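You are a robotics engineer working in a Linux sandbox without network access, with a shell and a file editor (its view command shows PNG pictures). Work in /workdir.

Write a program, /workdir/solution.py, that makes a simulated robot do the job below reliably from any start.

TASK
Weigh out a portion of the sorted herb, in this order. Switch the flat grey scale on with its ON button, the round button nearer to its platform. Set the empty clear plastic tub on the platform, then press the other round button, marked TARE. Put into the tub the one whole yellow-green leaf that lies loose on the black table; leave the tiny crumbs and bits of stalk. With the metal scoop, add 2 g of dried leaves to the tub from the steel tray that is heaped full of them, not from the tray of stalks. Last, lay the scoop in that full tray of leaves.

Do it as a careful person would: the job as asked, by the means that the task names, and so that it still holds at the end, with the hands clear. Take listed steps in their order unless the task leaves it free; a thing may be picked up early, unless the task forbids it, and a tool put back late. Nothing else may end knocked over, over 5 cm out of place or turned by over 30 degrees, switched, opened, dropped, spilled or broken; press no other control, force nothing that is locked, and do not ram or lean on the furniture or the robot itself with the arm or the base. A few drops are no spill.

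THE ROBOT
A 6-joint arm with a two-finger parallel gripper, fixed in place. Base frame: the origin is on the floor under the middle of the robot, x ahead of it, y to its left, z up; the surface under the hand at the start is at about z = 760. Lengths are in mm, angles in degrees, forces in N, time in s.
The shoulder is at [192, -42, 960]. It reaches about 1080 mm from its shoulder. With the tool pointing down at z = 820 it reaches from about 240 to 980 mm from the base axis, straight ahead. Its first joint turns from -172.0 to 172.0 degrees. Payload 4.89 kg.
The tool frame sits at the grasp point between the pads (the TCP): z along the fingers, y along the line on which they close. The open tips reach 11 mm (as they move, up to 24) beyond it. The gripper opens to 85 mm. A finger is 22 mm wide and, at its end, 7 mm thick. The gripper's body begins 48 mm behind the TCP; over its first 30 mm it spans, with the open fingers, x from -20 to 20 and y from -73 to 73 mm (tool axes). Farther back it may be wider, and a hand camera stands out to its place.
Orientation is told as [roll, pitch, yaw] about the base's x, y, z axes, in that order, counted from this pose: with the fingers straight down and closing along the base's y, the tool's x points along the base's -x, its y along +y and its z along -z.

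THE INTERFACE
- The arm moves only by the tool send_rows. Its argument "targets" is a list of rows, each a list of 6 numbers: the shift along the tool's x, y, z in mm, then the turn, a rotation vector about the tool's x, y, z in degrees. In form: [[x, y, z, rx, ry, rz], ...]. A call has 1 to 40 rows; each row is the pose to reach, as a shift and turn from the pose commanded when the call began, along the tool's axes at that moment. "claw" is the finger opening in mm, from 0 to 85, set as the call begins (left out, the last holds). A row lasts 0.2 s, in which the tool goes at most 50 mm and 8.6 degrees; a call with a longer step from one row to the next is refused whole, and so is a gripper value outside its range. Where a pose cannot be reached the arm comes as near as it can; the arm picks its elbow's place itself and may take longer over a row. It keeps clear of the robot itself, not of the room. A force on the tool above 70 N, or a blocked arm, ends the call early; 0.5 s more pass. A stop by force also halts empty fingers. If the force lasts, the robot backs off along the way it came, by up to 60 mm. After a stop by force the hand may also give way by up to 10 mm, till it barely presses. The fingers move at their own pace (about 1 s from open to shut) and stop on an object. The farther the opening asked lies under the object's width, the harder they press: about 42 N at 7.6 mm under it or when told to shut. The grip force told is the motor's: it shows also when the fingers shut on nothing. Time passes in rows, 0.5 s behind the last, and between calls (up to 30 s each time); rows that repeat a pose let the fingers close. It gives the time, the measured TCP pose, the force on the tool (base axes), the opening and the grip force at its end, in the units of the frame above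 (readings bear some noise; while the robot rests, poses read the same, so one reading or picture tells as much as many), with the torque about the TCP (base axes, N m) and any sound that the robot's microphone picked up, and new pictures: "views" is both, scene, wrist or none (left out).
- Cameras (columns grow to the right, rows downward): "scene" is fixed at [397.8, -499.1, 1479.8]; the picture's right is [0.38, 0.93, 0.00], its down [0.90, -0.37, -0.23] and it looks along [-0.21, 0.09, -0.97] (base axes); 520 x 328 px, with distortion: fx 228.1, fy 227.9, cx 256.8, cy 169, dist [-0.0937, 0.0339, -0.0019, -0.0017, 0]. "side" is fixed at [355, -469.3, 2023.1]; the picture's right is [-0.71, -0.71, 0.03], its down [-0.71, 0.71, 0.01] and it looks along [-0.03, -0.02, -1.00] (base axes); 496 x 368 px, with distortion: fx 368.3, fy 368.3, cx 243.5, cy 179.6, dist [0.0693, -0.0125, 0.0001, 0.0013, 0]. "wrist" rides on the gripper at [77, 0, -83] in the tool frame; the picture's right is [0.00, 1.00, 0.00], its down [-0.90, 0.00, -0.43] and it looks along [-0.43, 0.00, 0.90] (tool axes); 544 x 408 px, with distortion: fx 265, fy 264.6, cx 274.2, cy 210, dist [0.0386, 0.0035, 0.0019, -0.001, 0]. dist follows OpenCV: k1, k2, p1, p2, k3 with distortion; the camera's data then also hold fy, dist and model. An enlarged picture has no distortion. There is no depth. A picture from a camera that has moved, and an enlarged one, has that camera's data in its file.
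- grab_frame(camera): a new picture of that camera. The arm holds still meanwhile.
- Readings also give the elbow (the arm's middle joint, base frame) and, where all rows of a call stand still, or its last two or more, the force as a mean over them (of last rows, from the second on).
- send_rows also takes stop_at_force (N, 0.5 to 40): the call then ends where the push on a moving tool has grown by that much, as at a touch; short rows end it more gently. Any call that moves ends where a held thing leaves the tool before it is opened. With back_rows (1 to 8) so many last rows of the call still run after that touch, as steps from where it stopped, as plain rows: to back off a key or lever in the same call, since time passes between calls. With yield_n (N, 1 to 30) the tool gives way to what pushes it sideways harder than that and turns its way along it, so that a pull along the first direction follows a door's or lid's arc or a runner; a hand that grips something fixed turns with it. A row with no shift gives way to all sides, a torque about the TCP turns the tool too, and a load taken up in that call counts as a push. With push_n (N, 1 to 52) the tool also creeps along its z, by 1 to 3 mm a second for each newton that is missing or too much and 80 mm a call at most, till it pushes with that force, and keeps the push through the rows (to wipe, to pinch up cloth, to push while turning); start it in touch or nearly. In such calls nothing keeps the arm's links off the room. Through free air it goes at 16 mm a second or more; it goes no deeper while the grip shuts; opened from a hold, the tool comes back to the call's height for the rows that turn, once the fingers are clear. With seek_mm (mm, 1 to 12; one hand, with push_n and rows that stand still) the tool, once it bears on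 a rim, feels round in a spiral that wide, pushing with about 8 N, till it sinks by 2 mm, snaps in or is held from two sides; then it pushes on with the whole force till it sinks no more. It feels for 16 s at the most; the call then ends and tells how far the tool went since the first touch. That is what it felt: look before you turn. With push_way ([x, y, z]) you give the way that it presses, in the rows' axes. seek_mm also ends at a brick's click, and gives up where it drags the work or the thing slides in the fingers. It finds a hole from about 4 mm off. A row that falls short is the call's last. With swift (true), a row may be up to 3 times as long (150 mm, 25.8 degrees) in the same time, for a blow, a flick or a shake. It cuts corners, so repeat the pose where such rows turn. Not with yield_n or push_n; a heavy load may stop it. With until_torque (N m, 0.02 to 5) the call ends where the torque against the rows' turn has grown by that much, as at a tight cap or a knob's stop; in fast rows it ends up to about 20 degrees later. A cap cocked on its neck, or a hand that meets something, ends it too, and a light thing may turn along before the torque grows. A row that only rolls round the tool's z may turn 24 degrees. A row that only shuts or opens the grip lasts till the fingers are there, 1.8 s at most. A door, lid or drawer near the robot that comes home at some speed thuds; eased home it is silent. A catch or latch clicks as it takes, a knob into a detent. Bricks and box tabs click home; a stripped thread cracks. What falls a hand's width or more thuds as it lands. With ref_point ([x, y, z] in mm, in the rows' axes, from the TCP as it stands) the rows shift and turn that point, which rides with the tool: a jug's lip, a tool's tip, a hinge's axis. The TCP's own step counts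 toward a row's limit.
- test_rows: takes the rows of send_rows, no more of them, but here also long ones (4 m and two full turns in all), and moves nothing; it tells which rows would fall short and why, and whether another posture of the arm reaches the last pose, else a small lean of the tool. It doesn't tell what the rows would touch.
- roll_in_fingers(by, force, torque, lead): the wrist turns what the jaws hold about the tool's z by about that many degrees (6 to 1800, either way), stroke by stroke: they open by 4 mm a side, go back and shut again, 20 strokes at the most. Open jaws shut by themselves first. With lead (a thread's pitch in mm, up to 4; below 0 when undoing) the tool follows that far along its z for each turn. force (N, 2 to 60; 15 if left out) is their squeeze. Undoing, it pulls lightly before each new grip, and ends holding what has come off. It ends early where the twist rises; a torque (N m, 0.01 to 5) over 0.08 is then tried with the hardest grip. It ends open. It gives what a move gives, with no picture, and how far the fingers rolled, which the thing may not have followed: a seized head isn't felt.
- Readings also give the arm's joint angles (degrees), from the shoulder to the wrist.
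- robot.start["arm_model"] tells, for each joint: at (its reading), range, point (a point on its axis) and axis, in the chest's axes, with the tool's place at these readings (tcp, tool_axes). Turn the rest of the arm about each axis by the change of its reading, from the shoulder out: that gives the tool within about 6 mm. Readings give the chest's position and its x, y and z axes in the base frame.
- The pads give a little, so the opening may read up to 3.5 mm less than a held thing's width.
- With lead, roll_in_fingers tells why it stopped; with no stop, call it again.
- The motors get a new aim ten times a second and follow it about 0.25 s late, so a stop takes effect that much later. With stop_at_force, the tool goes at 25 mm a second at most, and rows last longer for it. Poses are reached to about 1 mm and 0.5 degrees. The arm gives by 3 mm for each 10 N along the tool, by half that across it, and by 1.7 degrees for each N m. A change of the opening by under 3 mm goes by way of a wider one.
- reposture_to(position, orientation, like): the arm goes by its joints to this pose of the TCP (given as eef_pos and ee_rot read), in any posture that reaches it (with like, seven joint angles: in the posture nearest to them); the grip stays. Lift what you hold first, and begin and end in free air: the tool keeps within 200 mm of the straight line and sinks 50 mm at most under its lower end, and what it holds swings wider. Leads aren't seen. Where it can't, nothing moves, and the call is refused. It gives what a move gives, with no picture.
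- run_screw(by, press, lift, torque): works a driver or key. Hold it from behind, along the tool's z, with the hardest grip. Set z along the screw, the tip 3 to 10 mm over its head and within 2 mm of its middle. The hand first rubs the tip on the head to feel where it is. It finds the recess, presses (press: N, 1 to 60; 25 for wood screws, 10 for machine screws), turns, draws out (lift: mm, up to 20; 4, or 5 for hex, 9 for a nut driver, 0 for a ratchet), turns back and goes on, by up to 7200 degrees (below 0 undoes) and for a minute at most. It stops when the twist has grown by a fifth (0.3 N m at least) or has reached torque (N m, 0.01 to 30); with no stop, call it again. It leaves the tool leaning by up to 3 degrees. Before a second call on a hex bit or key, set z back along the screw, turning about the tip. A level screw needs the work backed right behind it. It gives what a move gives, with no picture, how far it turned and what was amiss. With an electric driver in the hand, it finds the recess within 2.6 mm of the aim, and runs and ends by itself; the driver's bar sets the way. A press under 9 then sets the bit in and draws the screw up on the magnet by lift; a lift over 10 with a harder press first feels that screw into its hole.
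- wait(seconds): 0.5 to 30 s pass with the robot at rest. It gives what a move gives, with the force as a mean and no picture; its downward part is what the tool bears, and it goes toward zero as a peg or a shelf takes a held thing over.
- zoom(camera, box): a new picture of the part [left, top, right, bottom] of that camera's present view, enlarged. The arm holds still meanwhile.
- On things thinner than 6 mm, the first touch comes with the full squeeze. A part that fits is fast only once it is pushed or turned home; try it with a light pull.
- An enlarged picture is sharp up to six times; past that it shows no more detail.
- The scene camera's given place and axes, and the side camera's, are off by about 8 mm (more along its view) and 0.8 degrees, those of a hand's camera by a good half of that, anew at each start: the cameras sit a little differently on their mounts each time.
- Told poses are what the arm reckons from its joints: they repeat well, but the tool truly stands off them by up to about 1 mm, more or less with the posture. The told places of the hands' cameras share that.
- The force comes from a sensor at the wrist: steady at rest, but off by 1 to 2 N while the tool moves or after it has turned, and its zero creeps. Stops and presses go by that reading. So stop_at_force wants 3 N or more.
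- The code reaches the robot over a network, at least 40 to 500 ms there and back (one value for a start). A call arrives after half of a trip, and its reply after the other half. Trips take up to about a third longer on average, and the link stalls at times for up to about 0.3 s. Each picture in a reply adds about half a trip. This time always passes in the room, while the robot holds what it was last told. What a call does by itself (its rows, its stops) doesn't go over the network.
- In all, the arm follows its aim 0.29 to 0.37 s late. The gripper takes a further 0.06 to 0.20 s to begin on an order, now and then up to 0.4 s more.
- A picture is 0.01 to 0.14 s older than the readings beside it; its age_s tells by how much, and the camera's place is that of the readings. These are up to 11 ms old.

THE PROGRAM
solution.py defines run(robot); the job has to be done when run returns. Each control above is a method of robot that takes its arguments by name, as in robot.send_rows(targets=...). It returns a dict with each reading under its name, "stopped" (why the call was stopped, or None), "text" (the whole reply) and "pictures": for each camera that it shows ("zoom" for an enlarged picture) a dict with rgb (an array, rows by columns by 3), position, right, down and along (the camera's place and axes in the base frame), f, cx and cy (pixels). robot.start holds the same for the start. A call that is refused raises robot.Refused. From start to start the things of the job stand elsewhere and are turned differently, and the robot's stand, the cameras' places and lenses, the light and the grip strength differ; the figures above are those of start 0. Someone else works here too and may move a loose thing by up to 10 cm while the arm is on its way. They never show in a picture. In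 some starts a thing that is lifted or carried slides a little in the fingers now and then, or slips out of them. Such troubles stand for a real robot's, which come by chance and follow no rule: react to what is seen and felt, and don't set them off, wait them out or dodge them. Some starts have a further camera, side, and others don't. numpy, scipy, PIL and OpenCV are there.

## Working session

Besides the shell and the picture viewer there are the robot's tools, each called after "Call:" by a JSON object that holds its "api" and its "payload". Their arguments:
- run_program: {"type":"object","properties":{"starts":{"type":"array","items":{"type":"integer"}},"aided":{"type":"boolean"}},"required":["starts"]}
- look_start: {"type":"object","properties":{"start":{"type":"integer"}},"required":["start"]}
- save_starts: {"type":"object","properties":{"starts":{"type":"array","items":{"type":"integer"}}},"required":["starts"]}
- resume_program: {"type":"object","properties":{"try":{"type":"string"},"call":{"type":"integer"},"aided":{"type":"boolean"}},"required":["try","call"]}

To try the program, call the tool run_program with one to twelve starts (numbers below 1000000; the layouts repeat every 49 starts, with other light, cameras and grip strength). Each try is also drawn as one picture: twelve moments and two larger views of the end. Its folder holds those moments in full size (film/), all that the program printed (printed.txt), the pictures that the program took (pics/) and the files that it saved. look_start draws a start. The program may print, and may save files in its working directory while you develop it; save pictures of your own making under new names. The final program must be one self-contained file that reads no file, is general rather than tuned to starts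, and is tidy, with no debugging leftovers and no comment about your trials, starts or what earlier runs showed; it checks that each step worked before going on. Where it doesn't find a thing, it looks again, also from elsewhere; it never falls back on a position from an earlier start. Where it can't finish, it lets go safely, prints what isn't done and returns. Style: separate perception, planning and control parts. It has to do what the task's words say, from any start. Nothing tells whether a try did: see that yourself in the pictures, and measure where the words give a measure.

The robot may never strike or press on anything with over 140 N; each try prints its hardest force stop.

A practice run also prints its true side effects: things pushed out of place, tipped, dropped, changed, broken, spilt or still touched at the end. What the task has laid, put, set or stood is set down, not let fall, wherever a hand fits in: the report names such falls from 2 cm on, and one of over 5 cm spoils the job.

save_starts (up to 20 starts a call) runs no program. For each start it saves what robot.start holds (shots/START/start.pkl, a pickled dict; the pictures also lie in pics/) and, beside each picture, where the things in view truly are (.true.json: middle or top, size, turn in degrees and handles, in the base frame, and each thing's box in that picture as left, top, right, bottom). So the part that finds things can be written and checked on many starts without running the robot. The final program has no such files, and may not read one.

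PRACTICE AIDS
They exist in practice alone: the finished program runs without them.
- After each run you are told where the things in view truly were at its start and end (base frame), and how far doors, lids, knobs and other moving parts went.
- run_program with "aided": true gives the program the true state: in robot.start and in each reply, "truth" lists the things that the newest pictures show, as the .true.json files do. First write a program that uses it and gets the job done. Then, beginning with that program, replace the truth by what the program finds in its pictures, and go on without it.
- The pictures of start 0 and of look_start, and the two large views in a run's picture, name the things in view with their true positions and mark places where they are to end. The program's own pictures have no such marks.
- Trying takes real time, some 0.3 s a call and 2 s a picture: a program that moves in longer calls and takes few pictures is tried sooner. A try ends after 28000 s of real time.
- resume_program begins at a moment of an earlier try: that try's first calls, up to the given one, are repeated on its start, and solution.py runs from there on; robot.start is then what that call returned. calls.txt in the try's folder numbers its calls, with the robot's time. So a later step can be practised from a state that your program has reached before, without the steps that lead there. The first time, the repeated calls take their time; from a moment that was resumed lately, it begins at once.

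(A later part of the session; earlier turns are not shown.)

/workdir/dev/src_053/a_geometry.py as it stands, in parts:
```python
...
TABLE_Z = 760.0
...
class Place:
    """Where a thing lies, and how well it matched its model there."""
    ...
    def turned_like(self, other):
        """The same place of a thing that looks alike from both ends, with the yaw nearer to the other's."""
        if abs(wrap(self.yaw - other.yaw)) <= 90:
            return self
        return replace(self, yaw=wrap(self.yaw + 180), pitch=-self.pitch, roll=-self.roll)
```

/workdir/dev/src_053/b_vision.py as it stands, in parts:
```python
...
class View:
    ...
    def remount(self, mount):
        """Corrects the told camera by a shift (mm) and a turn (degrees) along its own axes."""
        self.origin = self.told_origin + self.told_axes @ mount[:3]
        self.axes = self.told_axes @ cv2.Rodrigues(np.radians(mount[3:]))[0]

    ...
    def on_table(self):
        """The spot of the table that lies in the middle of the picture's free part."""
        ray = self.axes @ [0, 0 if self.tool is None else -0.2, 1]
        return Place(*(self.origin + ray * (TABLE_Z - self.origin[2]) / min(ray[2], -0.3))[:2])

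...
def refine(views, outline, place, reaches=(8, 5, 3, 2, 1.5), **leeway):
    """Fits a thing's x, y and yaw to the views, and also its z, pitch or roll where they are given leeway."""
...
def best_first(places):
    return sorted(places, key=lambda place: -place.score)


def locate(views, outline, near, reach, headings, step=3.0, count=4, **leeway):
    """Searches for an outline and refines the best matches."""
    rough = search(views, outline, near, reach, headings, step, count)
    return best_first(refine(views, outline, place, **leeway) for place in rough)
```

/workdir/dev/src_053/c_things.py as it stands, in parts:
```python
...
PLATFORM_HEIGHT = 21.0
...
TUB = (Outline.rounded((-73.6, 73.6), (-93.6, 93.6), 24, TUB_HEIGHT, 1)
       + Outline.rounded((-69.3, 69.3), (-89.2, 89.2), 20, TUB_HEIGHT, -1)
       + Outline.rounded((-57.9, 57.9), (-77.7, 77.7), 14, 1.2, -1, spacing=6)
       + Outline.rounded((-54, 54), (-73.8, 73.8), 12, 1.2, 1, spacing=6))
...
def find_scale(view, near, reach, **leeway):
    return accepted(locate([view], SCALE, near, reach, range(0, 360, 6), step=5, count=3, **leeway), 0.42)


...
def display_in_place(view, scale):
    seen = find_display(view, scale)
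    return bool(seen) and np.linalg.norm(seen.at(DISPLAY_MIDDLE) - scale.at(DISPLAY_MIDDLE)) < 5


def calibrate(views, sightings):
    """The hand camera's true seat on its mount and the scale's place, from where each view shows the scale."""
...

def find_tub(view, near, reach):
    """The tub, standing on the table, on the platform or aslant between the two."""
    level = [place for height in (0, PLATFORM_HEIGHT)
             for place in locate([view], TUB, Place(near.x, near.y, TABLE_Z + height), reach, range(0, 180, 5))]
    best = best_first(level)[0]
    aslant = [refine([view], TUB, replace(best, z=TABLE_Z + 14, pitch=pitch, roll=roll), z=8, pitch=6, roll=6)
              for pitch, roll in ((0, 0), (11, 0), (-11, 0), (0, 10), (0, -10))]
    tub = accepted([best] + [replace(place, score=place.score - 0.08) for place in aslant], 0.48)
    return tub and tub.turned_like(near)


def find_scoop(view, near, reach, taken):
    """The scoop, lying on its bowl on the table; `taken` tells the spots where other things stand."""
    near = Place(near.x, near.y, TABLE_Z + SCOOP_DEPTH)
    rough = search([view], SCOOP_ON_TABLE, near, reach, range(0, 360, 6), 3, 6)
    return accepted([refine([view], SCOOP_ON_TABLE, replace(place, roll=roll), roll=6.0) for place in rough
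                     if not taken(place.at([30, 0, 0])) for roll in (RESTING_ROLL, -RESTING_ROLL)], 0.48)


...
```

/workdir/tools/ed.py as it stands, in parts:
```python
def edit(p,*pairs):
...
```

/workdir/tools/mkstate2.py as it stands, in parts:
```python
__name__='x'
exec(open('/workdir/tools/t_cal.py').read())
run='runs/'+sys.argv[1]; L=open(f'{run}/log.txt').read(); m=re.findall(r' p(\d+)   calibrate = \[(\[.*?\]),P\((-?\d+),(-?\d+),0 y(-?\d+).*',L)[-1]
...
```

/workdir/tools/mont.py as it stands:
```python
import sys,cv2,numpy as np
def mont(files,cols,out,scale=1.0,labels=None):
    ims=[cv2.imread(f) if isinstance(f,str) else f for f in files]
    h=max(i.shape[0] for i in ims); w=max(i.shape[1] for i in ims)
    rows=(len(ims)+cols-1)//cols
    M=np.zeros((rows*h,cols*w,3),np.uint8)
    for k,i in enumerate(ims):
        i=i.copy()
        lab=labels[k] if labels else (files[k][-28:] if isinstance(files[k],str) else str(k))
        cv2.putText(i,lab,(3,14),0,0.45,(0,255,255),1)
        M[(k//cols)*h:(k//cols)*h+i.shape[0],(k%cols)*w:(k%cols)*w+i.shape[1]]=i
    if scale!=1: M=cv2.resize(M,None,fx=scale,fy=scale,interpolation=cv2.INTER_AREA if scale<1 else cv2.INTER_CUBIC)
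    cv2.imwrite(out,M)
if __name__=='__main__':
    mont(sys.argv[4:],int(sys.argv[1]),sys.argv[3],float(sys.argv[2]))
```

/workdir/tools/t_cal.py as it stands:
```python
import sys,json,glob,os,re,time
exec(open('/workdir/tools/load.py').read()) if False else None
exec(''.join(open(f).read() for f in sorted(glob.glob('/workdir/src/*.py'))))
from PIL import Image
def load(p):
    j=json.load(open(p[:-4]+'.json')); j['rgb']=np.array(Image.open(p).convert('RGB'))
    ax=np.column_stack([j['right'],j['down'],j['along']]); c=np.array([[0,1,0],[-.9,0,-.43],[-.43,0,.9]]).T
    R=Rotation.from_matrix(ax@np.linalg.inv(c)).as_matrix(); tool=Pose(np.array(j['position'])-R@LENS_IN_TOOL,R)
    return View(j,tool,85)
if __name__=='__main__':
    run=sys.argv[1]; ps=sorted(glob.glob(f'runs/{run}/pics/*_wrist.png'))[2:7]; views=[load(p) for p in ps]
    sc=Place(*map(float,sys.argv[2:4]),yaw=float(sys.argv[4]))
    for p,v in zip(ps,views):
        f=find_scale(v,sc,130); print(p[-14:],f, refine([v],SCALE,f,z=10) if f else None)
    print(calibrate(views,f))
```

Call:
{"api": "run_program", "payload": {"starts": [42,43], "aided": true}}

```text
start 42: the program ran to its end; ended at 156 s after 83 calls; force stops 0; side effects: none; picture: runs/055_start42/film.png
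truly, at the start (base frame, mm): scale power button middle [484.0, -265.0, 777.0], slid to -0.0 (shut 0.0, open 2.0); weighing tub middle [440.0, -584.0, 782.0], turned 109.0 degrees; scale platform top [581.0, -250.0, 781.0], turned -90.0 degrees; scale tare button middle [462.0, -265.0, 777.0], slid to -0.0 (shut 0.0, open 2.0); stemmed leaf middle [572.0, 183.0, 763.0], turned -22.0 degrees; tea scoop middle [401.0, 33.0, 777.0], turned -128.0 degrees; herb tray middle [841.0, 44.0, 782.0], turned -90.0 degrees; herb tray top [841.0, 44.0, 763.0], turned -90.0 degrees; kitchen scale middle [550.0, -250.0, 770.0], turned -90.0 degrees; small screw lid middle [660.0, -590.0, 767.0], turned -90.0 degrees
truly, at the end (base frame, mm): scale power button middle [484.0, -265.0, 777.0], slid to -0.0 (shut 0.0, open 2.0); weighing tub middle [582.0, -250.0, 803.0], turned -180.0 degrees; scale platform top [581.0, -250.0, 781.0], turned -90.0 degrees; scale tare button middle [462.0, -265.0, 777.0], slid to -0.0 (shut 0.0, open 2.0); stemmed leaf middle [581.0, -271.0, 787.0], turned -23.0 degrees; tea scoop middle [401.0, 33.0, 777.0], turned -128.0 degrees; herb tray middle [841.0, 44.0, 782.0], turned -90.0 degrees; herb tray top [841.0, 44.0, 763.0], turned -90.0 degrees; kitchen scale middle [550.0, -250.0, 770.0], turned -90.0 degrees; leaf crumb middle [700.0, -330.0, 761.0], turned -80.0 degrees; stalk end middle [652.0, -152.0, 761.0], turned 60.0 degrees; small screw lid middle [660.0, -590.0, 767.0], turned -90.0 degrees; stalk tray middle [866.0, -185.0, 782.0], turned -90.0 degrees; open packing jar middle [725.0, -665.0, 812.0], turned -75.0 degrees; syrup pump middle [903.0, -580.0, 924.0], slid to -0.0 (shut 0.0, open 13.0)
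truly, parts that move: scale power button slides from 0 (shut) to 2 (open) mm: -0 at the start, -0 to 1.3 on the way, -0 at the end; scale tare button slides from 0 (shut) to 2 (open) mm: -0 at the start, -0 to 1.2 on the way, -0 at the end; syrup pump slides from 0 (shut) to 13 (open) mm: -0 at the start, -0 to -0 on the way, -0 at the end

start 43: the program ran to its end; ended at 191 s after 110 calls; force stops 0; side effects: scale was pushed out of place; picture: runs/055_start43/film.png
truly, at the start (base frame, mm): weighing tub middle [-15.0, -793.0, 782.0], turned 30.0 degrees; scale platform top [305.0, -658.0, 781.0], turned -135.0 degrees; stemmed leaf middle [363.0, -383.0, 763.0], turned -124.0 degrees; tea scoop middle [491.0, -254.0, 777.0], turned -42.0 degrees; herb tray middle [697.0, -634.0, 782.0], turned -135.0 degrees; herb tray top [697.0, -634.0, 763.0], turned -135.0 degrees; leaf jar middle [834.0, -422.0, 886.0], turned -123.0 degrees
truly, at the end (base frame, mm): scale power button middle [285.0, -560.0, 777.0], slid to -0.0 (shut 0.0, open 2.0); weighing tub middle [365.0, -624.0, 803.0], turned -46.0 degrees; scale platform top [362.0, -621.0, 781.0], turned -136.0 degrees; scale tare button middle [270.0, -545.0, 777.0], slid to -0.0 (shut 0.0, open 2.0); stemmed leaf middle [351.0, -639.0, 787.0], turned -122.0 degrees; tea scoop middle [491.0, -254.0, 777.0], turned -42.0 degrees; herb tray middle [697.0, -634.0, 782.0], turned -135.0 degrees; herb tray top [697.0, -634.0, 763.0], turned -135.0 degrees; kitchen scale middle [341.0, -598.0, 770.0], turned -136.0 degrees; leaf crumb middle [332.0, -799.0, 761.0], turned -125.0 degrees; leaf crumb middle [482.0, -609.0, 761.0], turned -85.0 degrees; stalk tray middle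 [552.0, -814.0, 782.0], turned -135.0 degrees; small screw lid middle [120.0, -955.0, 767.0], turned -135.0 degrees
truly, parts that move: scale power button slides from 0 (shut) to 2 (open) mm: -0 at the start, -0 to 1.3 on the way, -0 at the end; scale tare button slides from 0 (shut) to 2 (open) mm: -0 at the start, -0 to 1.3 on the way, -0 at the end; syrup pump slides from 0 (shut) to 13 (open) mm: -0 at the start, -0 to -0 on the way, -0 at the end
```

```bash
cd /workdir; for s in 42 43; do grep -v "  no:" runs/055_start$s/log.txt | sed -n '/> place_tub/,$p' | cut -c1-175 | sed 's/the force on the tool changed by as much as was asked/F/' | head -75; echo; done
```

```text
39s #24 > place_tub
39s #24 > seek tub
43s #26 p13   find_tub = P(439,-584,0 y-71 p-0 r-0 s0.84)
46s #28 p14   find_tub = P(439,-584,0 y-71 p-0 r-0 s0.87)
46s #28 p14   seek = P(439,-584,0 y-71 p-0 r-0 s0.87)
46s #28 > close_in tub
51s #31 p15   find_tub = P(439,-583,0 y-71 p-0 r-0 s0.79)
55s #32 p16   find_tub = P(439,-583,0 y-71 p-0 r-0 s0.73)
58s #33 p17   find_tub = P(439,-584,0 y-71 p-0 r-0 s0.68)
58s #33 p17   close_in = [Grasp(Pose[353.3, -612.8, 804.7][167.0, 0.0, 108.8] c-185),P(439,-584,0 y-71 p-0 r-0 s0.68)]
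60s #34 p17   grip = 7.30
   61.9 #35 p18 rows 3 [353.1, -613.4, 847.0] F [-0.4, -0.2, -1.1] M [0.04, -0.05, -0.04] w 7.3 26.7 [('weighing tub', None), ('stemmed leaf', None), ('kitchen scale', None)]
   66.1 #36 p19 rows 15 [581.3, -339.8, 847.4] F [-0.7, -0.8, -1.2] M [0.18, 0.06, -0.01] w 7.3 26.5 [('weighing tub', None), ('stemmed leaf', None), ('kitchen scale', None)]
   stop: stopped in row 14: F; the commanded po [581.0, -340.2, 819.6] [0.4, 0.2, 0.7]
   70.5 #37 p20 rows 14 [581.0, -340.2, 819.6] F [0.4, 0.2, 0.7] M [-0.07, 0.08, 0.01] w 7.3 26.5 [('weighing tub', None), ('stemmed leaf', None), ('kitchen scale', None)]
72s #38 p20   grip = 29.90
74s #39 > seek tub
78s #42 p21   find_tub = P(581,-250,21 y0 p0 r0 s0.76)
78s #42 p21   seek = P(581,-250,21 y0 p0 r0 s0.76)
78s #42 > tare
82s #45 p23   read_display = 22
82s #45 > press
85s #47 p24   check_scale = None
87s #48 p25   check_scale = None
   stop: stopped in row 10: F; the commanded po [462.2, -265.7, 801.1] [0.1, 0.5, 1.3]
    ['heard: click']
92s #50 p26   press = view
94s #52 p27   read_display = 0
94s #52 > add_leaf
94s #52 > seek scoop
105s #58 p30   seek = P(389,20,28 y51 p0 r11 s0.67)
105s #58 > seek leaf
109s #60 p31   find_leaf = None
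112s #62 p32   find_leaf = P(573,184,0 y-21 p-0 r-0 s0.95)
115s #64 p33   find_leaf = P(574,183,0 y-23 p-0 r-0 s0.99)
115s #64 p33   seek = P(574,183,0 y-23 p-0 r-0 s0.99)
115s #64 > close_in leaf
122s #67 p34   find_leaf = P(573,183,0 y-23 p-0 r-0 s1.00)
126s #68 p35   find_leaf = P(573,183,0 y-23 p-0 r-0 s1.00)
128s #69 p36   find_leaf = P(574,183,0 y-21 p-0 r-0 s0.93)
128s #69 p36   close_in = [Grasp(Pose[574.0, 182.6, 786.9][180.0, 0.0, 158.9] c0),P(574,183,0 y-21 p-0 r-0 s0.93)]
   stop: stopped in row 5: F; the commanded pos [573.7, 183.5, 782.0] [-0.1, -0.4, 0.7]
134s #72 p36   grip = 25.50
   135.7 #73 p37 rows 6 [573.8, 183.1, 859.4] F [0.0, -0.1, -0.6] M [0.03, 0.0, -0.02] w 25.5 12.6 [('weighing tub', None), ('stemmed leaf', None), ('kitchen scale', None)]
   142.2 #74 p38 rows 26 [581.6, -271.9, 816.7] F [0.1, -0.2, 0.3] M [0.02, -0.01, 0.0] w 25.5 12.3 [('weighing tub', None), ('stemmed leaf', None), ('kitchen scale', None)]
   stop: stopped in row 5: F; the commanded pos [581.8, -272.0, 809.0] [0.4, 0.0, -0.3]
   144.5 #75 p39 rows 5 [581.8, -272.0, 809.0] F [0.4, 0.0, -0.3] M [0.02, 0.07, 0.0] w 25.5 12.0 [('weighing tub', None), ('stemmed leaf', None), ('kitchen scale', None)]
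147s #76 p39   grip = 35.60
148s #77 > place_tub
148s #77 > seek tub
152s #80 p40   find_tub = P(581,-250,21 y0 p0 r0 s0.75)
152s #80 p40   seek = P(581,-250,21 y0 p0 r0 s0.75)

40s #26 > place_tub
40s #26 > seek tub
44s #30 p13   find_tub = P(-15,-794,0 y30 p0 r0 s0.78)
47s #32 p14   find_tub = P(-15,-795,0 y30 p0 r0 s0.83)
47s #32 p14   seek = P(-15,-795,0 y30 p0 r0 s0.83)
47s #32 > close_in tub
54s #43 p15   find_tub = P(-15,-794,0 y30 p0 r0 s0.75)
58s #44 p16   find_tub = P(-16,-795,0 y30 p0 r0 s0.72)
61s #45 p17   find_tub = P(-15,-795,0 y30 p0 r0 s0.69)
61s #45 p17   close_in = [Grasp(Pose[-76.6, -829.4, 804.7][167.0, -0.0, 119.5] c-145),P(-15,-795,0 y30 p0 r0 s0.69)]
63s #46 p17   grip = 7.20
   64.6 #47 p18 rows 3 [-75.9, -830.0, 847.4] F [-0.1, 0.1, -1.2] M [-0.01, -0.03, 0.0] w 7.2 41.1 [('weighing tub', None), ('stemmed leaf', None), ('kitchen scale', None)]
   69.4 #48 p19 rows 18 [257.0, -610.9, 847.4] F [1.4, 1.9, 0.1] M [-0.23, 0.22, -0.03] w 7.6 41.5 [('weighing tub', None), ('stemmed leaf', None), ('kitchen scale', None)]
   stop: stopped in row 7: F; the commanded pos [256.7, -610.7, 837.7] [0.6, 0.1, 1.5]
   71.9 #49 p20 rows 14 [256.7, -610.7, 837.7] F [0.6, 0.1, 1.5] M [-0.01, -0.08, 0.0] w 7.6 41.9 [('weighing tub', None), ('stemmed leaf', None), ('kitchen scale', None)]
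74s #50 p20   grip = 29.90
76s #51 > seek tub
80s #53 p21   find_tub = P(308,-664,21 y-49 p-0 r-0 s0.65)
80s #53 p21   seek = P(308,-664,21 y-49 p-0 r-0 s0.65)
80s #53 > tare
84s #56 p23   read_display = 22
84s #56 > press
86s #58 p24   check_scale = None
88s #59 p25   check_scale = None
   stop: stopped in row 10: F; the commanded po [270.8, -547.6, 801.1] [-0.2, -0.5, 1.1]
    ['heard: click']
93s #61 p26   press = view
95s #63 p27   read_display = 0
95s #63 > add_leaf
95s #63 > seek scoop
108s #71 p30   seek = P(505,-266,28 y138 p0 r11 s0.58)
108s #71 > seek leaf
113s #74 p31   find_leaf = None
117s #76 p32   find_leaf = P(363,-386,0 y56 p0 r0 s0.96)
119s #78 p33   find_leaf = P(362,-386,0 y56 p0 r0 s1.00)
119s #78 p33   seek = P(362,-386,0 y56 p0 r0 s1.00)
119s #78 > close_in leaf
128s #81 p34   find_leaf = P(362,-385,0 y55 p0 r0 s0.99)
131s #82 p35   find_leaf = P(362,-385,0 y56 p0 r0 s0.94)
134s #83 p36   find_leaf = P(362,-385,0 y55 p0 r0 s0.91)
134s #83 p36   close_in = [Grasp(Pose[362.2, -384.9, 786.9][180.0, 0.0, 55.2] c2),P(362,-385,0 y55 p0 r0 s0.91)]
   stop: stopped in row 4: F; the commanded pos [362.2, -385.1, 782.0] [0.3, 0.0, 0.7]
140s #86 p36   grip = 25.60
   141.7 #87 p37 rows 6 [361.7, -386.3, 859.8] F [0.2, 0.4, -1.2] M [-0.06, 0.03, -0.02] w 25.6 23.9 [('weighing tub', None), ('stemmed leaf', None), ('kitchen scale', None)]
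   146.7 #88 p38 rows 19 [291.4, -678.9, 816.3] F [-0.4, -0.2, 0.1] M [0.04, -0.07, 0.01] w 25.6 24.3 [('weighing tub', None), ('stemmed leaf', None), ('kitchen scale', None)]
   148.9 #89 p39 rows 5 [291.4, -679.2, 808.0] F [0.4, 0.0, 1.8] M [-0.02, 0.08, 0.0] w 25.6 24.1 [('weighing tub', None), ('stemmed leaf', None), ('kitchen scale', None)]
151s #90 p39   grip = 35.30
153s #91 > place_tub
153s #91 > seek tub
157s #94 p40   find_tub = P(310,-666,21 y-49 p-0 r-0 s0.65)
157s #94 p40   seek = P(310,-666,21 y-49 p-0 r-0 s0.65)
157s #94 > close_in tub
162s #97 p41   find_tub = P(310,-665,21 y-49 p-0 r-0 s0.60)
166s #98 p42   find_tub = P(310,-666,21 y-49 p-0 r-0 s0.58)
169s #99 p43   find_tub = P(310,-665,21 y-48 p-0 r-0 s0.50)
169s #99 p43   close_in = [Grasp(Pose[263.3, -612.7, 825.7][167.0, 0.0, 41.5] c-101),P(310,-665,21 y-48 p-0 r-0 s0.50)]
172s #100 p43   grip = 7.20
   173.3 #101 p44 rows 2 [263.5, -613.5, 850.4] F [0.3, 0.5, -0.9] M [-0.07, 0.04, -0.02] w 7.2 40.8 [('weighing tub', None), ('stemmed leaf', None), ('kitchen scale', None)]
   175.1 #102 p45 rows 3 [315.2, -572.6, 848.1] F [0.1, -0.2, -0.4] M [0.03, -0.01, -0.02] w 7.2 41.9 [('weighing tub', None), ('stemmed leaf', None), ('kitchen scale', None)]
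   stop: stopped in row 14: F; the commanded po [315.4, -572.9, 825.6] [0.5, 0.3, 0.9]
   178.9 #103 p46 rows 14 [315.4, -572.9, 825.6] F [0.5, 0.3, 0.9] M [-0.09, 0.05, -0.01] w 7.2 41.6 [('weighing tub', None), ('stemmed leaf', None), ('kitchen scale', None)]
181s #104 p46   grip = 29.90
183s #105 > seek tub
186s #107 p47   find_tub = P(366,-625,21 y-47 p-0 r-0 s0.72)
186s #107 p47   seek = P(366,-625,21 y-47 p-0 r-0 s0.72)
```

```bash
cd /workdir && ls runs/055_start43/pics/*.png | xargs -n1 basename | sed -n 18,34p | tr '\n' ' '; ls runs/055_start42/pics/*.png | xargs -n1 basename | sed -n 18,34p | tr '\n' ' '; python3 - <<'EOF'
import glob,json
for s in (43,42):
  for f in sorted(glob.glob(f'/workdir/runs/055_start{s}/pics/*.true.json'))[17:32]:
    j=json.load(open(f)); print(s,f[-22:],j['time_s'],[(t['name'][:6],t.get('centre'),t.get('yaw'),t.get('tilt'),t.get('foot_top_z')) for t in j['things'] if t['name'] in('weighing tub','kitchen scale')])
EOF
```

```text
052_wrist.png 053_wrist.png 055_wrist.png 058_scene.png 058_wrist.png 059_scene.png 059_wrist.png 060_scene.png 060_wrist.png 064_wrist.png 067_wrist.png 068_zoom.png 071_wrist.png 072_wrist.png 075_wrist.png 077_zoom.png 082_wrist.png 038_wrist.png 039_wrist.png 041_wrist.png 044_scene.png 044_wrist.png 045_scene.png 045_wrist.png 046_scene.png 046_wrist.png 052_wrist.png 054_wrist.png 056_zoom.png 058_wrist.png 059_wrist.png 062_wrist.png 065_zoom.png 067_wrist.png 
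```

```bash
cd /workdir && P=runs/055_start43/pics; Q=runs/055_start42/pics; python3 tools/mont.py 4 0.75 /tmp/a.png $P/055_wrist.png $P/058_wrist.png $P/059_wrist.png $P/060_wrist.png $P/058_scene.png $P/059_scene.png $P/060_scene.png $P/064_wrist.png $Q/041_wrist.png $Q/044_wrist.png $Q/045_wrist.png $Q/046_wrist.png; grep -h -A3 "> close_in tub" runs/04[67]_*/log.txt runs/053_*/log.txt | head -0; for f in runs/04[67]_*/log.txt runs/053_*/log.txt; do awk '/> place_tub/{p=1} p&&/close_in = /{c=$0} p&&/grip =/&&!g{g=$NF} p&&/stop:/{sub(/.*commanded po/,""); print FILENAME, g, $0; exit}' $f; done
```

```text
runs/046_start14/log.txt 7.00  [240.2, -651.0, 825.8] [0.1, -0.5, 0.6]
runs/046_start21/log.txt 7.00  [175.2, -551.7, 801.3] [0.6, 0.4, 1.2]
runs/046_start22/log.txt 7.30  [633.1, -340.6, 825.4] [0.4, 0.1, 1.2]
runs/046_start26/log.txt 7.20  [369.7, -523.4, 825.0] [0.2, -0.1, 0.8]
runs/046_start29/log.txt 7.20  [334.2, -490.1, 825.9] [-0.2, -0.6, 0.6]
runs/046_start3/log.txt 7.20  [369.8, -524.6, 825.6] [-0.3, 0.0, 0.0]
runs/046_start31/log.txt 7.20  [367.6, -595.9, 825.9] [0.6, 0.3, 1.1]
runs/046_start33/log.txt 7.10  [219.5, -573.4, 825.0] [-0.1, 0.6, 0.6]
runs/046_start5/log.txt 7.20  [512.9, -250.5, 828.3] [0.0, 0.4, 1.3]
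runs/046_start9/log.txt 7.10  [219.9, -574.4, 825.3] [0.2, 0.0, 0.8]
runs/047_start50/log.txt 7.00 s [582.3, -390.6, 850.5] [0.2, 0.1, 0.7]
runs/047_start51/log.txt 7.10  [256.5, -609.0, 825.4] [0.3, 0.1, 0.2]
runs/047_start53/log.txt 7.20  [684.5, -339.7, 825.4] [0.4, 0.1, 1.1]
runs/047_start57/log.txt 7.00  [561.1, -302.3, 825.6] [0.0, 0.1, 1.0]
runs/047_start59/log.txt 7.30  [613.0, -299.6, 825.6] [-0.1, 1.0, 0.8]
runs/047_start60/log.txt 7.20  [255.1, -538.0, 825.6] [-0.1, 0.2, 0.6]
runs/047_start62/log.txt 7.30  [561.9, -298.5, 825.4] [0.4, 0.0, 0.3]
runs/047_start65/log.txt 7.10  [511.6, -200.4, 822.7] [0.4, 0.3, 1.0]
runs/047_start66/log.txt 7.10  [333.4, -631.1, 825.5] [1.2, -0.4, 0.8]
runs/047_start68/log.txt 7.30  [631.7, -158.5, 822.0] [0.0, -0.2, 1.3]
runs/053_start26/log.txt 7.20  [369.6, -522.5, 825.4] [0.2, 0.1, 0.6]
runs/053_start35/log.txt 7.20  [682.0, -208.8, 825.3] [-0.1, -0.3, 1.3]
runs/053_start55/log.txt 7.10  [204.5, -758.2, 825.6] [0.3, 0.3, 0.4]
runs/053_start56/log.txt 7.20  [684.3, -160.7, 825.2] [0.2, 0.0, 1.7]
runs/053_start61/log.txt 7.30  [463.9, -265.6, 801.2] [-0.1, -0.4, 1.9]
runs/053_start64/log.txt 7.30  [561.4, -251.4, 824.8] [-0.7, 0.1, 1.2]
runs/053_start65/log.txt 7.10  [511.6, -201.2, 825.5] [0.0, 0.4, 1.0]
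runs/053_start67/log.txt 7.10  [184.0, -539.0, 825.8] [-0.4, -0.7, 0.4]
runs/053_start69/log.txt 7.30  [561.0, -300.3, 825.5] [-1.0, 0.6, 1.0]
runs/053_start72/log.txt 7.20  [564.2, -249.9, 825.5] [-0.5, 0.4, 1.1]
runs/053_start73/log.txt 7.10  [561.9, -251.2, 825.0] [0.1, 0.2, 0.6]
runs/053_start74/log.txt 7.20  [511.3, -249.8, 825.2] [0.1, 0.8, 0.6]
```

View /tmp/a.png

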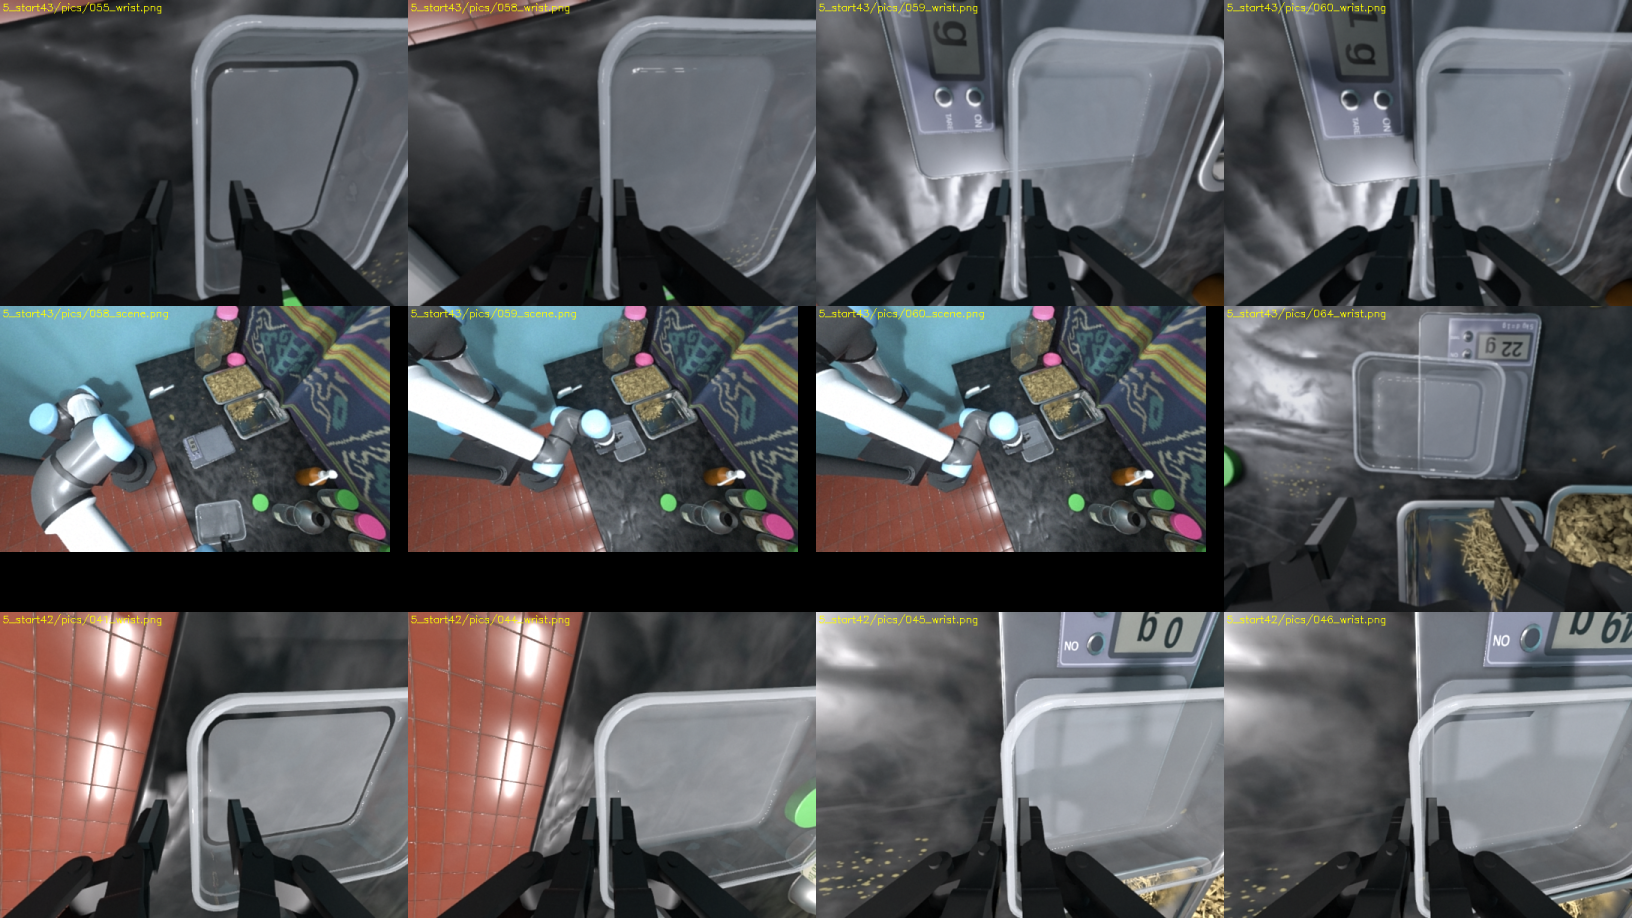

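```bash
cd /workdir && sed -n '126,233p' runs/054_start43/calls.txt | awk '{printf "%s:%s%s ", $1, substr($4,1,1), (p?sprintf("%.1f",$2-p):""); p=$2}'; echo; sed -n '1,125p' runs/054_start43/calls.txt | awk '{printf "%s:%s%s ", $1, substr($4,1,1), (p?sprintf("%.1f",$2-p):""); p=$2}'; echo; grep -v "  no:" runs/047_start50/log.txt | sed -n '/> place_tub/,/> tare/p' | cut -c1-150; cat > /tmp/t.py <<'EOF'
__name__='x'
exec(open('/workdir/tools/t_cal.py').read())
run='runs/054_start42/pics/'
V=[load(run+f'{n:03d}_wrist.png') for n in (4,7,9,12,14)]; sc=Place(581,-250); S=[]
for v in V: sc=find_scale(v,sc,130,z=10); S.append(sc)
mt,sc=calibrate(V,S); print(mt.round(1),sc)
for n in (52,54,59):
    v=load(run+f'{n:03d}_wrist.png'); v.remount(mt); near=Place(581,-250)
    level = [place for height in (0, PLATFORM_HEIGHT) for place in locate([v], TUB, Place(near.x, near.y, TABLE_Z + height), 170, range(0, 180, 5))]
    f=lambda p:f'({p.x:.0f},{p.y:.0f},{p.z-760:.0f} y{p.yaw:.0f} p{p.pitch:.0f} r{p.roll:.0f} s{p.score:.2f})'
    print(n,[f(p) for p in best_first(level)[:3]]); best=best_first(level)[0]
    print([f(refine([v], TUB, replace(best, z=TABLE_Z + 14, pitch=pitch, roll=roll), z=8, pitch=6, roll=6)) for pitch, roll in ((0, 0), (11, 0), (-11, 0), (0, 10), (0, -10))])
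    print('scale',find_scale(v,sc,130), display_in_place(v,sc))
EOF
python3 /tmp/t.py
```

```text
126:s 127:t0.7 128:s3.4 129:z0.4 130:t0.5 131:s3.3 132:t3.2 133:s3.6 134:s1.1 135:s3.7 136:s2.8 137:s2.0 138:s1.1 139:s2.6 140:s2.1 141:s3.7 142:s1.5 143:s1.6 144:t0.3 145:s3.5 146:t0.8 147:s3.4 148:z0.5 149:t0.4 150:s3.4 151:t1.9 152:s1.3 153:s2.3 154:s3.8 155:s3.0 156:s2.9 157:s1.5 158:s4.1 159:s4.4 160:s1.5 161:s9.3 162:s2.3 163:s1.1 164:s1.5 165:s5.3 166:t0.8 167:s4.8 168:s2.4 169:s2.5 170:s3.8 171:z0.8 172:s4.3 173:s2.3 174:s9.4 175:s3.2 176:s1.1 177:s1.6 178:s5.3 179:t0.8 180:s4.8 181:s2.5 182:s2.7 183:s2.9 184:z0.8 185:s5.2 186:s1.4 187:s1.8 188:s1.5 189:s4.1 190:s2.7 191:s1.8 192:s2.5 193:t0.3 194:t0.3 195:t0.3 196:t0.3 197:t0.3 198:s4.9 199:z0.4 200:t0.5 201:t0.3 202:t0.3 203:t0.3 204:t0.3 205:s2.5 206:z0.4 207:t0.5 208:t0.3 209:t0.3 210:s1.3 211:z0.4 212:t7.5 213:t0.3 214:t0.3 215:s2.8 216:z0.4 217:t0.5 218:t0.3 219:t0.2 220:t0.3 221:t0.3 222:s2.5 223:z0.5 224:t0.4 225:t0.3 226:t0.3 227:s1.5 228:z0.4 229:t3.2 230:s2.7 231:t0.7 232:s3.3 233:z0.5 
1:t 2:s1.3 3:t0.3 4:s3.4 5:t0.5 6:s3.3 7:t0.5 8:s3.4 9:t0.5 10:s3.4 11:t0.5 12:s1.5 13:t0.9 14:t0.3 15:t0.2 16:s4.3 17:t0.7 18:s4.2 19:z0.4 20:t0.5 21:s2.0 22:s1.9 23:s3.1 24:s1.9 25:w2.0 26:z0.3 27:t0.5 28:t0.3 29:t0.2 30:s3.4 31:t0.9 32:s2.0 33:t0.8 34:t0.3 35:t0.3 36:t0.2 37:t0.3 38:t0.3 39:t0.3 40:t0.3 41:t0.3 42:s1.5 43:s1.6 44:s3.9 45:s3.2 46:s2.5 47:s1.6 48:s4.6 49:s3.5 50:s1.8 51:s1.9 52:t0.3 53:s3.3 54:t0.7 55:s3.3 56:z0.5 57:t0.5 58:s2.0 59:s1.9 60:s3.1 61:s1.9 62:w2.0 63:z0.2 64:t0.5 65:t0.3 66:t0.3 67:s3.3 68:t0.9 69:s3.4 70:t0.8 71:s2.7 72:t0.6 73:t0.3 74:s5.0 75:t0.5 76:s3.4 77:t0.5 78:s1.9 79:t3.2 80:s2.9 81:s1.1 82:s3.7 83:s2.9 84:s2.0 85:s1.1 86:s2.6 87:s3.3 88:s1.7 89:s1.5 90:t0.3 91:s3.8 92:t0.7 93:s3.3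 94:z0.5 95:t0.4 96:s3.3 97:t2.9 98:s1.9 99:s1.2 100:s3.6 101:s2.9 102:s2.0 103:s1.1 104:s1.9 105:s1.7 106:s2.3 107:t0.3 108:s2.5 109:t0.8 110:s3.3 111:z0.4 112:t0.5 113:s3.3 114:t3.2 115:s2.5 116:s1.2 117:s3.6 118:s3.1 119:s2.1 120:s1.1 121:s1.7 122:s2.6 123:s1.7 124:s2.4 125:t0.3 
35s #24 > place_tub
35s #24 > seek tub
38s #26 p14   find_tub = P(483,-552,0 y-84 p-0 r-0 s0.85)
40s #28 p15   find_tub = P(483,-551,0 y-84 p-0 r-0 s0.85)
40s #28 p15   seek = P(483,-551,0 y-84 p-0 r-0 s0.85)
40s #28 > close_in tub
44s #31 p16   find_tub = P(483,-550,0 y-84 p-0 r-0 s0.81)
48s #32 p17   find_tub = P(483,-550,0 y-84 p-0 r-0 s0.72)
51s #33 p18   find_tub = P(483,-550,0 y-84 p-0 r-0 s0.69)
51s #33 p18   close_in = [Grasp(Pose[393.6, -559.2, 804.7][167.0, 0.0, 96.1] c-142),P(483,-550,0 y-84 p-0 r-0 s0.69)]
53s #34 p18   grip = 7.00
   stop: stopped in row 3: the force on the tool changed by as much as was asked; the commanded pos [582.3, -390.6, 850.5] [0.2, 0.1, 0.7]
61s #38 p18   grip = 30.30
62s #39 > seek tub
64s #41 p19   find_tub = P(600,-300,21 y-8 p-0 r-0 s0.73)
64s #41 p19   seek = P(600,-300,21 y-8 p-0 r-0 s0.73)
64s #41 > close_in tub
69s #44 p20   find_tub = P(601,-299,21 y-8 p-0 r-0 s0.66)
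72s #45 p21   find_tub = P(601,-299,21 y-8 p-0 r-0 s0.58)
75s #46 p22   find_tub = P(601,-299,21 y-8 p-0 r-0 s0.55)
75s #46 p22   close_in = [Grasp(Pose[531.8, -289.1, 825.7][167.0, 0.0, 81.7] c-73),P(601,-299,21 y-8 p-0 r-0 s0.55)]
77s #47 p22   grip = 7.00
   stop: stopped in row 14: the force on the tool changed by as much as was asked; the commanded po [510.5, -300.7, 823.1] [-0.5, -0.4, 1.3]
84s #51 p22   grip = 30.00
86s #52 > seek tub
89s #54 p23   find_tub = P(580,-300,21 y1 p0 r0 s0.72)
89s #54 p23   seek = P(580,-300,21 y1 p0 r0 s0.72)
89s #54 > tare
147s #89 > place_tub
147s #89 > seek tub
151s #92 p39   find_tub = P(580,-300,21 y1 p0 r0 s0.72)
151s #92 p39   seek = P(580,-300,21 y1 p0 r0 s0.72)
155s #95 > add_herb
155s #95 > load_scoop
155s #95 > seek scoop
158s #97 p42   seek = P(454,-160,28 y177 p0 r11 s0.61)
158s #97 > close_in scoop
164s #100 p43   follow_scoop = P(454,-159,28 y177 p0 r-5 s0.62)
167s #101 p44   follow_scoop = P(454,-159,28 y176 p0 r12 s0.56)
170s #102 p45   follow_scoop = P(454,-159,28 y176 p0 r12 s0.54)
170s #102 p45   close_in = [Grasp(Pose[433.1, -158.0, 789.9][-164.9, -41.0, 165.9] c0),P(454,-159,28 y176 p0 r12 s0.54)]
172s #103 p45   grip = 59.60
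177s #105 p46   scoop_in_hand = Pose[-18.3, -0.5, -14.0][-178.7, -41.9, -0.3]
SEAT 0.20 roll 1 lean 42 yaw -0 x 23 z 2 | true centre [ 15.  -1. -13.] handle [-36.   1. -11.] slope -2 tilt 0
183s #107 p48   scoop_in_hand = Pose[-16.5, -0.3, -14.0][175.7, -42.0, -1.9]
SEAT 0.40 roll -4 lean 42 yaw -2 x 22 z 1 | true centre [ 15.  -2. -13.] handle [-35.   0. -11.] slope -3 tilt 12
183s #107 p48   load_area = 37.01
183s #107 p48   has_moved = False
196s #111 p50   scoop_in_hand = Pose[-17.4, -0.1, -13.3][-178.3, -42.0, -0.2]
SEAT 0.19 roll 2 lean 42 yaw -0 x 22 z 2 | true centre [ 15.  -1. -13.] handle [-35.   1. -12.] slope -2 tilt 12
196s #111 p50   load_area = 1059.71
196s #111 p50   load_scoop = 1059.71
196s #111 > pour
200s #112 p51   scoop_in_hand = Pose[-16.2, 0.8, -12.7][-177.1, -41.9, -1.6]
SEAT 0.15 roll 3 lean 42 yaw -2 x 21 z 1 | true centre [ 16.  -2. -14.] handle [-35.  -1. -17.] slope 2 tilt 13
213s #117 p52   scoop_in_hand = Pose[-16.1, 0.5, -12.7][-177.3, -41.9, -1.7]
SEAT 0.16 roll 3 lean 42 yaw -2 x 21 z 1 | true centre [ 17.  -2. -15.] handle [-35.  -0. -17.] slope 2 tilt 13
213s #117 p52   load_area = 92.61
213s #118 p53   read_display = 0
213s #118 p53   pour = 0
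213s #118 > load_scoop
218s #120 p55   scoop_in_hand = Pose[-16.2, 0.6, -12.8][-177.9, -41.9, -1.7]
SEAT 0.16 roll 2 lean 42 yaw -2 x 21 z 1 | true centre [ 16.  -2. -16.] handle [-35.  -1. -17.] slope 2 tilt 14
218s #120 p55   load_area = 120.80
218s #120 p55   has_moved = False
231s #124 p57   scoop_in_hand = Pose[-15.7, -0.9, -14.2][-177.7, -42.0, -0.1]
SEAT 0.16 roll 2 lean 42 yaw -0 x 21 z -0 | true centre [ 16.  -1. -15.] handle [-35.  -0. -17.] slope 2 tilt 14
231s #124 p57   load_area = 1175.00
231s #124 p57   load_scoop = 1175.00
231s #124 > pour
236s #125 p58   scoop_in_hand = Pose[-16.5, 0.3, -12.5][-176.8, -41.9, -1.5]
SEAT 0.19 roll 3 lean 42 yaw -2 x 21 z 2 | true centre [ 16.  -2. -15.] handle [-35.  -0. -16.] slope 1 tilt 13
248s #130 p59   scoop_in_hand = Pose[-16.6, 0.4, -12.1][-176.9, -41.9, -1.8]
SEAT 0.23 roll 3 lean 42 yaw -2 x 20 z 2 | true centre [ 16.  -2. -16.] handle [-34.  -0. -17.] slope 2 tilt 13
248s #130 p59   load_area = 569.02
248s #131 p60   read_display = 0
248s #131 p60   pour = 0
248s #131 > load_scoop
254s #133 p62   scoop_in_hand = Pose[-15.0, -1.4, -14.0][-178.1, -42.0, 0.4]
SEAT 0.16 roll 2 lean 42 yaw 0 x 21 z -0 | true centre [ 17.  -2. -17.] handle [-34.  -1. -21.] slope 4 tilt 16
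254s #133 p62   load_area = 38.48
254s #133 p62   has_moved = False
266s #137 p64   scoop_in_hand = Pose[-15.2, -1.2, -14.3][-178.3, -42.0, 0.2]
SEAT 0.14 roll 2 lean 42 yaw 0 x 21 z -0 | true centre [ 16.  -1. -17.] handle [-34.   0. -20.] slope 4 tilt 15
266s #137 p64   load_area = 632.29
266s #137 p64   load_scoop = 632.29
266s #137 > pour
271s #138 p65   scoop_in_hand = Pose[-14.9, 0.2, -14.4][-178.1, -41.9, -2.4]
SEAT 0.22 roll 2 lean 42 yaw -2 x 21 z -1 | true centre [ 16.  -1. -16.] handle [-34.  -1. -20.] slope 4 tilt 14
284s #143 p66   scoop_in_hand = Pose[-13.1, -0.3, -12.5][-177.0, -41.9, -0.7]
SEAT 0.21 roll 3 lean 42 yaw -1 x 18 z -1 | true centre [ 17.  -2. -17.] handle [-33.   0. -23.] slope 7 tilt 16
284s #143 p66   load_area = 461.60
284s #144 p67   read_display = 0
284s #144 p67   pour = 0
284s #144 > load_scoop
289s #146 p69   scoop_in_hand = Pose[-13.0, -0.4, -13.0][-177.6, -42.0, -1.0]
SEAT 0.19 roll 2 lean 42 yaw -1 x 18 z -1 | true centre [ 17.  -1. -17.] handle [-33.   0. -23.] slope 7 tilt 17
289s #146 p69   load_area = 416.96
289s #146 p69   has_moved = False
302s #150 p71   scoop_in_hand = Pose[-15.1, -1.3, -14.5][-178.6, -42.0, -0.1]
SEAT 0.16 roll 1 lean 42 yaw -0 x 21 z -1 | true centre [ 16.  -1. -16.] handle [-34.  -0. -20.] slope 4 tilt 15
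302s #150 p71   load_area = 377.03
314s #154 p73   scoop_in_hand = Pose[-9.3, -1.1, -9.1][177.4, -42.0, -1.2]
SEAT 0.57 roll -3 lean 42 yaw -1 x 13 z -1 | true centre [ 17.  -1. -16.] handle [-33.  -0. -23.] slope 7 tilt 17
314s #154 p73   load_area = 19.99
328s #158 p75   scoop_in_hand = Pose[-10.7, -0.8, -9.5][178.8, -42.0, -1.3]
SEAT 0.48 roll -1 lean 42 yaw -1 x 14 z 0 | true centre [ 16.  -1. -15.] handle [-34.   0. -19.] slope 5 tilt 15
328s #158 p75   load_area = 598.23
341s #162 p77   scoop_in_hand = Pose[-23.4, 0.4, -9.2][-175.9, -32.5, -1.8]
SEAT 0.72 roll 4 lean 33 yaw -2 x 25 z 5 | true centre [ 16.  -1. -15.] handle [-34.   0. -19.] slope 5 tilt 15
341s #162 p77   load_area = 927.60
341s #162 p77   load_scoop = 927.60
341s #162 > pour
346s #163 p78   scoop_in_hand = Pose[-9.7, -0.8, -9.5][179.1, -42.1, -2.5]
SEAT 0.53 roll -1 lean 42 yaw -2 x 14 z -1 | true centre [ 17.  -1. -15.] handle [-34.  -1. -21.] slope 6 tilt 6
358s #168 p79   scoop_in_hand = Pose[-8.7, -0.8, -9.7][-176.9, -41.9, -2.6]
SEAT 0.58 roll 3 lean 42 yaw -3 x 13 z -1 | true centre [ 17.  -0. -14.] handle [-34.   0. -20.] slope 7 tilt 13
358s #168 p79   load_area = 430.38
358s #169 p80   read_display = 2
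358s #169 p80   pour = 2
358s #169 > load_scoop
364s #171 p82   scoop_in_hand = Pose[-12.3, -1.1, -7.0][-178.6, -34.1, -1.2]
SEAT 0.61 roll 1 lean 34 yaw -1 x 14 z 1 | true centre [ 16.   0. -13.] handle [-34.   1. -20.] slope 8 tilt 15
364s #171 p82   load_area = 269.47
364s #171 p82   has_moved = False
376s #175 p84   scoop_in_hand = Pose[-17.4, 0.3, -11.2][-179.3, -42.0, -2.8]
SEAT 0.37 roll 1 lean 42 yaw -3 x 20 z 3 | true centre [ 16.  -0. -13.] handle [-34.   1. -18.] slope 6 tilt 7
376s #175 p84   load_area = 580.11
376s #175 p84   load_scoop = 580.11
376s #175 > pour
381s #176 p85   scoop_in_hand = Pose[-8.8, -0.3, -9.8][-174.0, -41.8, -3.3]
SEAT 0.56 roll 6 lean 42 yaw -3 x 13 z -1 | true centre [ 16.   1. -12.] handle [-34.   0. -19.] slope 7 tilt 13
393s #181 p86   scoop_in_hand = Pose[-8.8, -0.4, -9.9][-174.8, -41.8, -3.2]
SEAT 0.56 roll 5 lean 42 yaw -3 x 13 z -1 | true centre [ 16.   1. -12.] handle [-34.   0. -19.] slope 8 tilt 13
393s #181 p86   load_area = 538.78
393s #182 p87   read_display = 2
393s #182 p87   pour = 2
393s #182 > load_scoop
399s #184 p89   scoop_in_hand = Pose[-18.7, -0.2, -11.0][178.3, -42.0, -1.8]
SEAT 0.48 roll -2 lean 42 yaw -2 x 21 z 4 | true centre [ 16.   1. -13.] handle [-34.   1. -19.] slope 7 tilt 15
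399s #184 p89   load_area = 431.91
399s #184 p89   has_moved = False
416s #189 p91   scoop_in_hand = Pose[-19.0, -0.7, -1.0][-178.9, -21.4, -1.5]
SEAT 1.58 roll 1 lean 21 yaw -1 x 18 z 6 | true centre [ 16.   0. -13.] handle [-34.   1. -19.] slope 7 tilt 15
416s #189 p91   load_area = 363.63
416s #189 > lay_scoop
418s #191 p93   scoop_in_hand = Pose[-15.7, 0.7, -7.6][-176.5, -41.9, -2.6]
SEAT 0.54 roll 4 lean 42 yaw -3 x 17 z 5 | true centre [ 16.   0. -13.] handle [-34.   0. -19.] slope 7 tilt 6
418s #191 p93   load_area = 518.86
418s #191 p93   has_moved = False
   stop: stopped in row 8: the force on the tool changed by as much as was asked; the commanded pos [823.3, -9.9, 805.9] [0.3, 0.3, -0.3]
426s #194 p93   grip = 72.50
428s #195 > study_scoop
437s #204 p99   find_fallen_scoop = P(800,-19,40 y31 p-11 r7 s0.66)
449s #213 p105   find_fallen_scoop = P(802,-18,47 y32 p-4 r6 s0.69)
449s #213 p105   study_scoop = P(802,-18,47 y32 p-4 r6 s0.69)
449s #213 > check_portion
449s #213 > seek tub
456s #215 p106   find_tub = P(580,-300,21 y1 p0 r0 s0.70)
456s #215 p106   seek = P(580,-300,21 y1 p0 r0 s0.70)
461s #218 p108   read_display = 2
[ 5.8 -3.2 -2.  -0.5 -0.1  0. ] Place(x=np.float64(581.0923911198987), y=np.float64(-249.98537345917413), z=760.0, yaw=np.float64(0.09590665200499744), pitch=0.0, roll=0.0, score=0.8125341096037995)
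52 ['(582,-219,21 y2 p0 r0 s0.23)', '(596,-226,0 y91 p0 r0 s0.23)', '(568,-226,0 y90 p0 r0 s0.19)']
['(582,-217,17 y1 p-2 r4 s0.26)', '(584,-218,12 y-1 p2 r7 s0.26)', '(583,-217,17 y1 p-7 r4 s0.26)', '(582,-216,22 y-0 p-1 r10 s0.28)', '(581,-217,17 y2 p-1 r3 s0.26)']
scale Place(x=598.0429977130079, y=-152.3366712581614, z=760.0, yaw=346.5942094174117, pitch=0.0, roll=0.0, score=0.7839362873170534) False
54 ['(579,-272,21 y177 p0 r0 s0.23)', '(596,-226,0 y91 p0 r0 s0.22)', '(563,-233,21 y90 p0 r0 s0.21)']
['(578,-273,19 y176 p-4 r2 s0.24)', '(580,-271,19 y177 p6 r6 s0.15)', '(578,-274,15 y175 p-10 r3 s0.24)', '(579,-272,20 y176 p-3 r3 s0.24)', '(578,-271,16 y181 p-8 r-11 s0.28)']
scale None False
59 ['(581,-255,0 y-1 p0 r0 s0.32)', '(580,-246,21 y-1 p0 r0 s0.30)', '(581,-230,0 y-1 p0 r0 s0.27)']
['(583,-254,17 y-1 p-3 r5 s0.49)', '(584,-252,12 y2 p8 r6 s0.29)', '(583,-254,17 y-1 p-4 r5 s0.49)', '(583,-254,17 y-1 p-3 r5 s0.49)', '(582,-259,17 y-1 p-2 r-5 s0.32)']
scale Place(x=597.3605872268024, y=-152.46693533618895, z=760.0, yaw=346.49903556760927, pitch=0.0, roll=0.0, score=0.724879821667667) False
```

```bash
cd /workdir && cat > /tmp/e1.py <<'EOF'
exec(open('/workdir/tools/ed.py').read())
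edit('c_things.py',(("def find_tub(","def find_scoop("),'''def find_tub(view, near, reach):
    """The tub, standing on the table, on the platform or aslant between the two."""
    def found(height, pitch=0, roll=0, **options):
        level = Place(near.x, near.y, TABLE_Z + height, pitch=pitch, roll=roll)
        return locate([view], TUB, level, reach, range(0, 180, 5), **options)

    places = found(0) + found(PLATFORM_HEIGHT)
    if not accepted(places, 0.6):
        places += [replace(place, score=place.score - 0.04) for tilt in ((9, 0), (-9, 0), (0, 7), (0, -7))
                   for place in found(15, *tilt, count=2, z=8, pitch=6, roll=6)]
    tub = accepted(places, 0.44)
    return tub and tub.turned_like(near)


'''))
EOF
python3 /tmp/e1.py; cat > /tmp/t.py <<'EOF'
__name__='x'
exec(open('/workdir/tools/t_cal.py').read())
run='runs/054_start42/pics/'
mt=np.array([ 5.8,-3.2,-2.,-0.5,-0.1,0.])
f=lambda p:p and f'({p.x:.0f},{p.y:.0f},{p.z-760:.0f} y{p.yaw:.0f} p{p.pitch:.0f} r{p.roll:.0f} s{p.score:.2f})'
_a=accepted
def accepted(p,l):
    if l<0.5: print('    ',[f(q) for q in best_first(p)[:3]])
    return _a(p,l)
for n in (52,54,57,59,62,64,67,72,75):
    v=load(run+f'{n:03d}_wrist.png'); v.remount(mt); t=time.time()
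    print(n,f(find_tub(v,*((Place(581,-250),170) if n<59 else (v.on_table(),350)))),round(time.time()-t,1))
EOF
python3 /tmp/t.py; cat > solution.py <<'EOF'
def run(robot):
    s = robot.start
    print(s.get("stopped"), s["eef_pos"], s["wrist_force"], s["width"])
EOF
```

```text
Traceback (most recent call last):
  File "/tmp/t.py", line 12, in <module>
    print(n,f(find_tub(v,*((Place(581,-250),170) if n<59 else (v.on_table(),350)))),round(time.time()-t,1))
              ~~~~~~~~^^^^^^^^^^^^^^^^^^^^^^^^^^^^^^^^^^^^^^^^^^^^^^^^^^^^^^^^^^^^
  File "<string>", line 489, in find_tub
TypeError: find_tub.<locals>.found() got multiple values for argument 'pitch'
```

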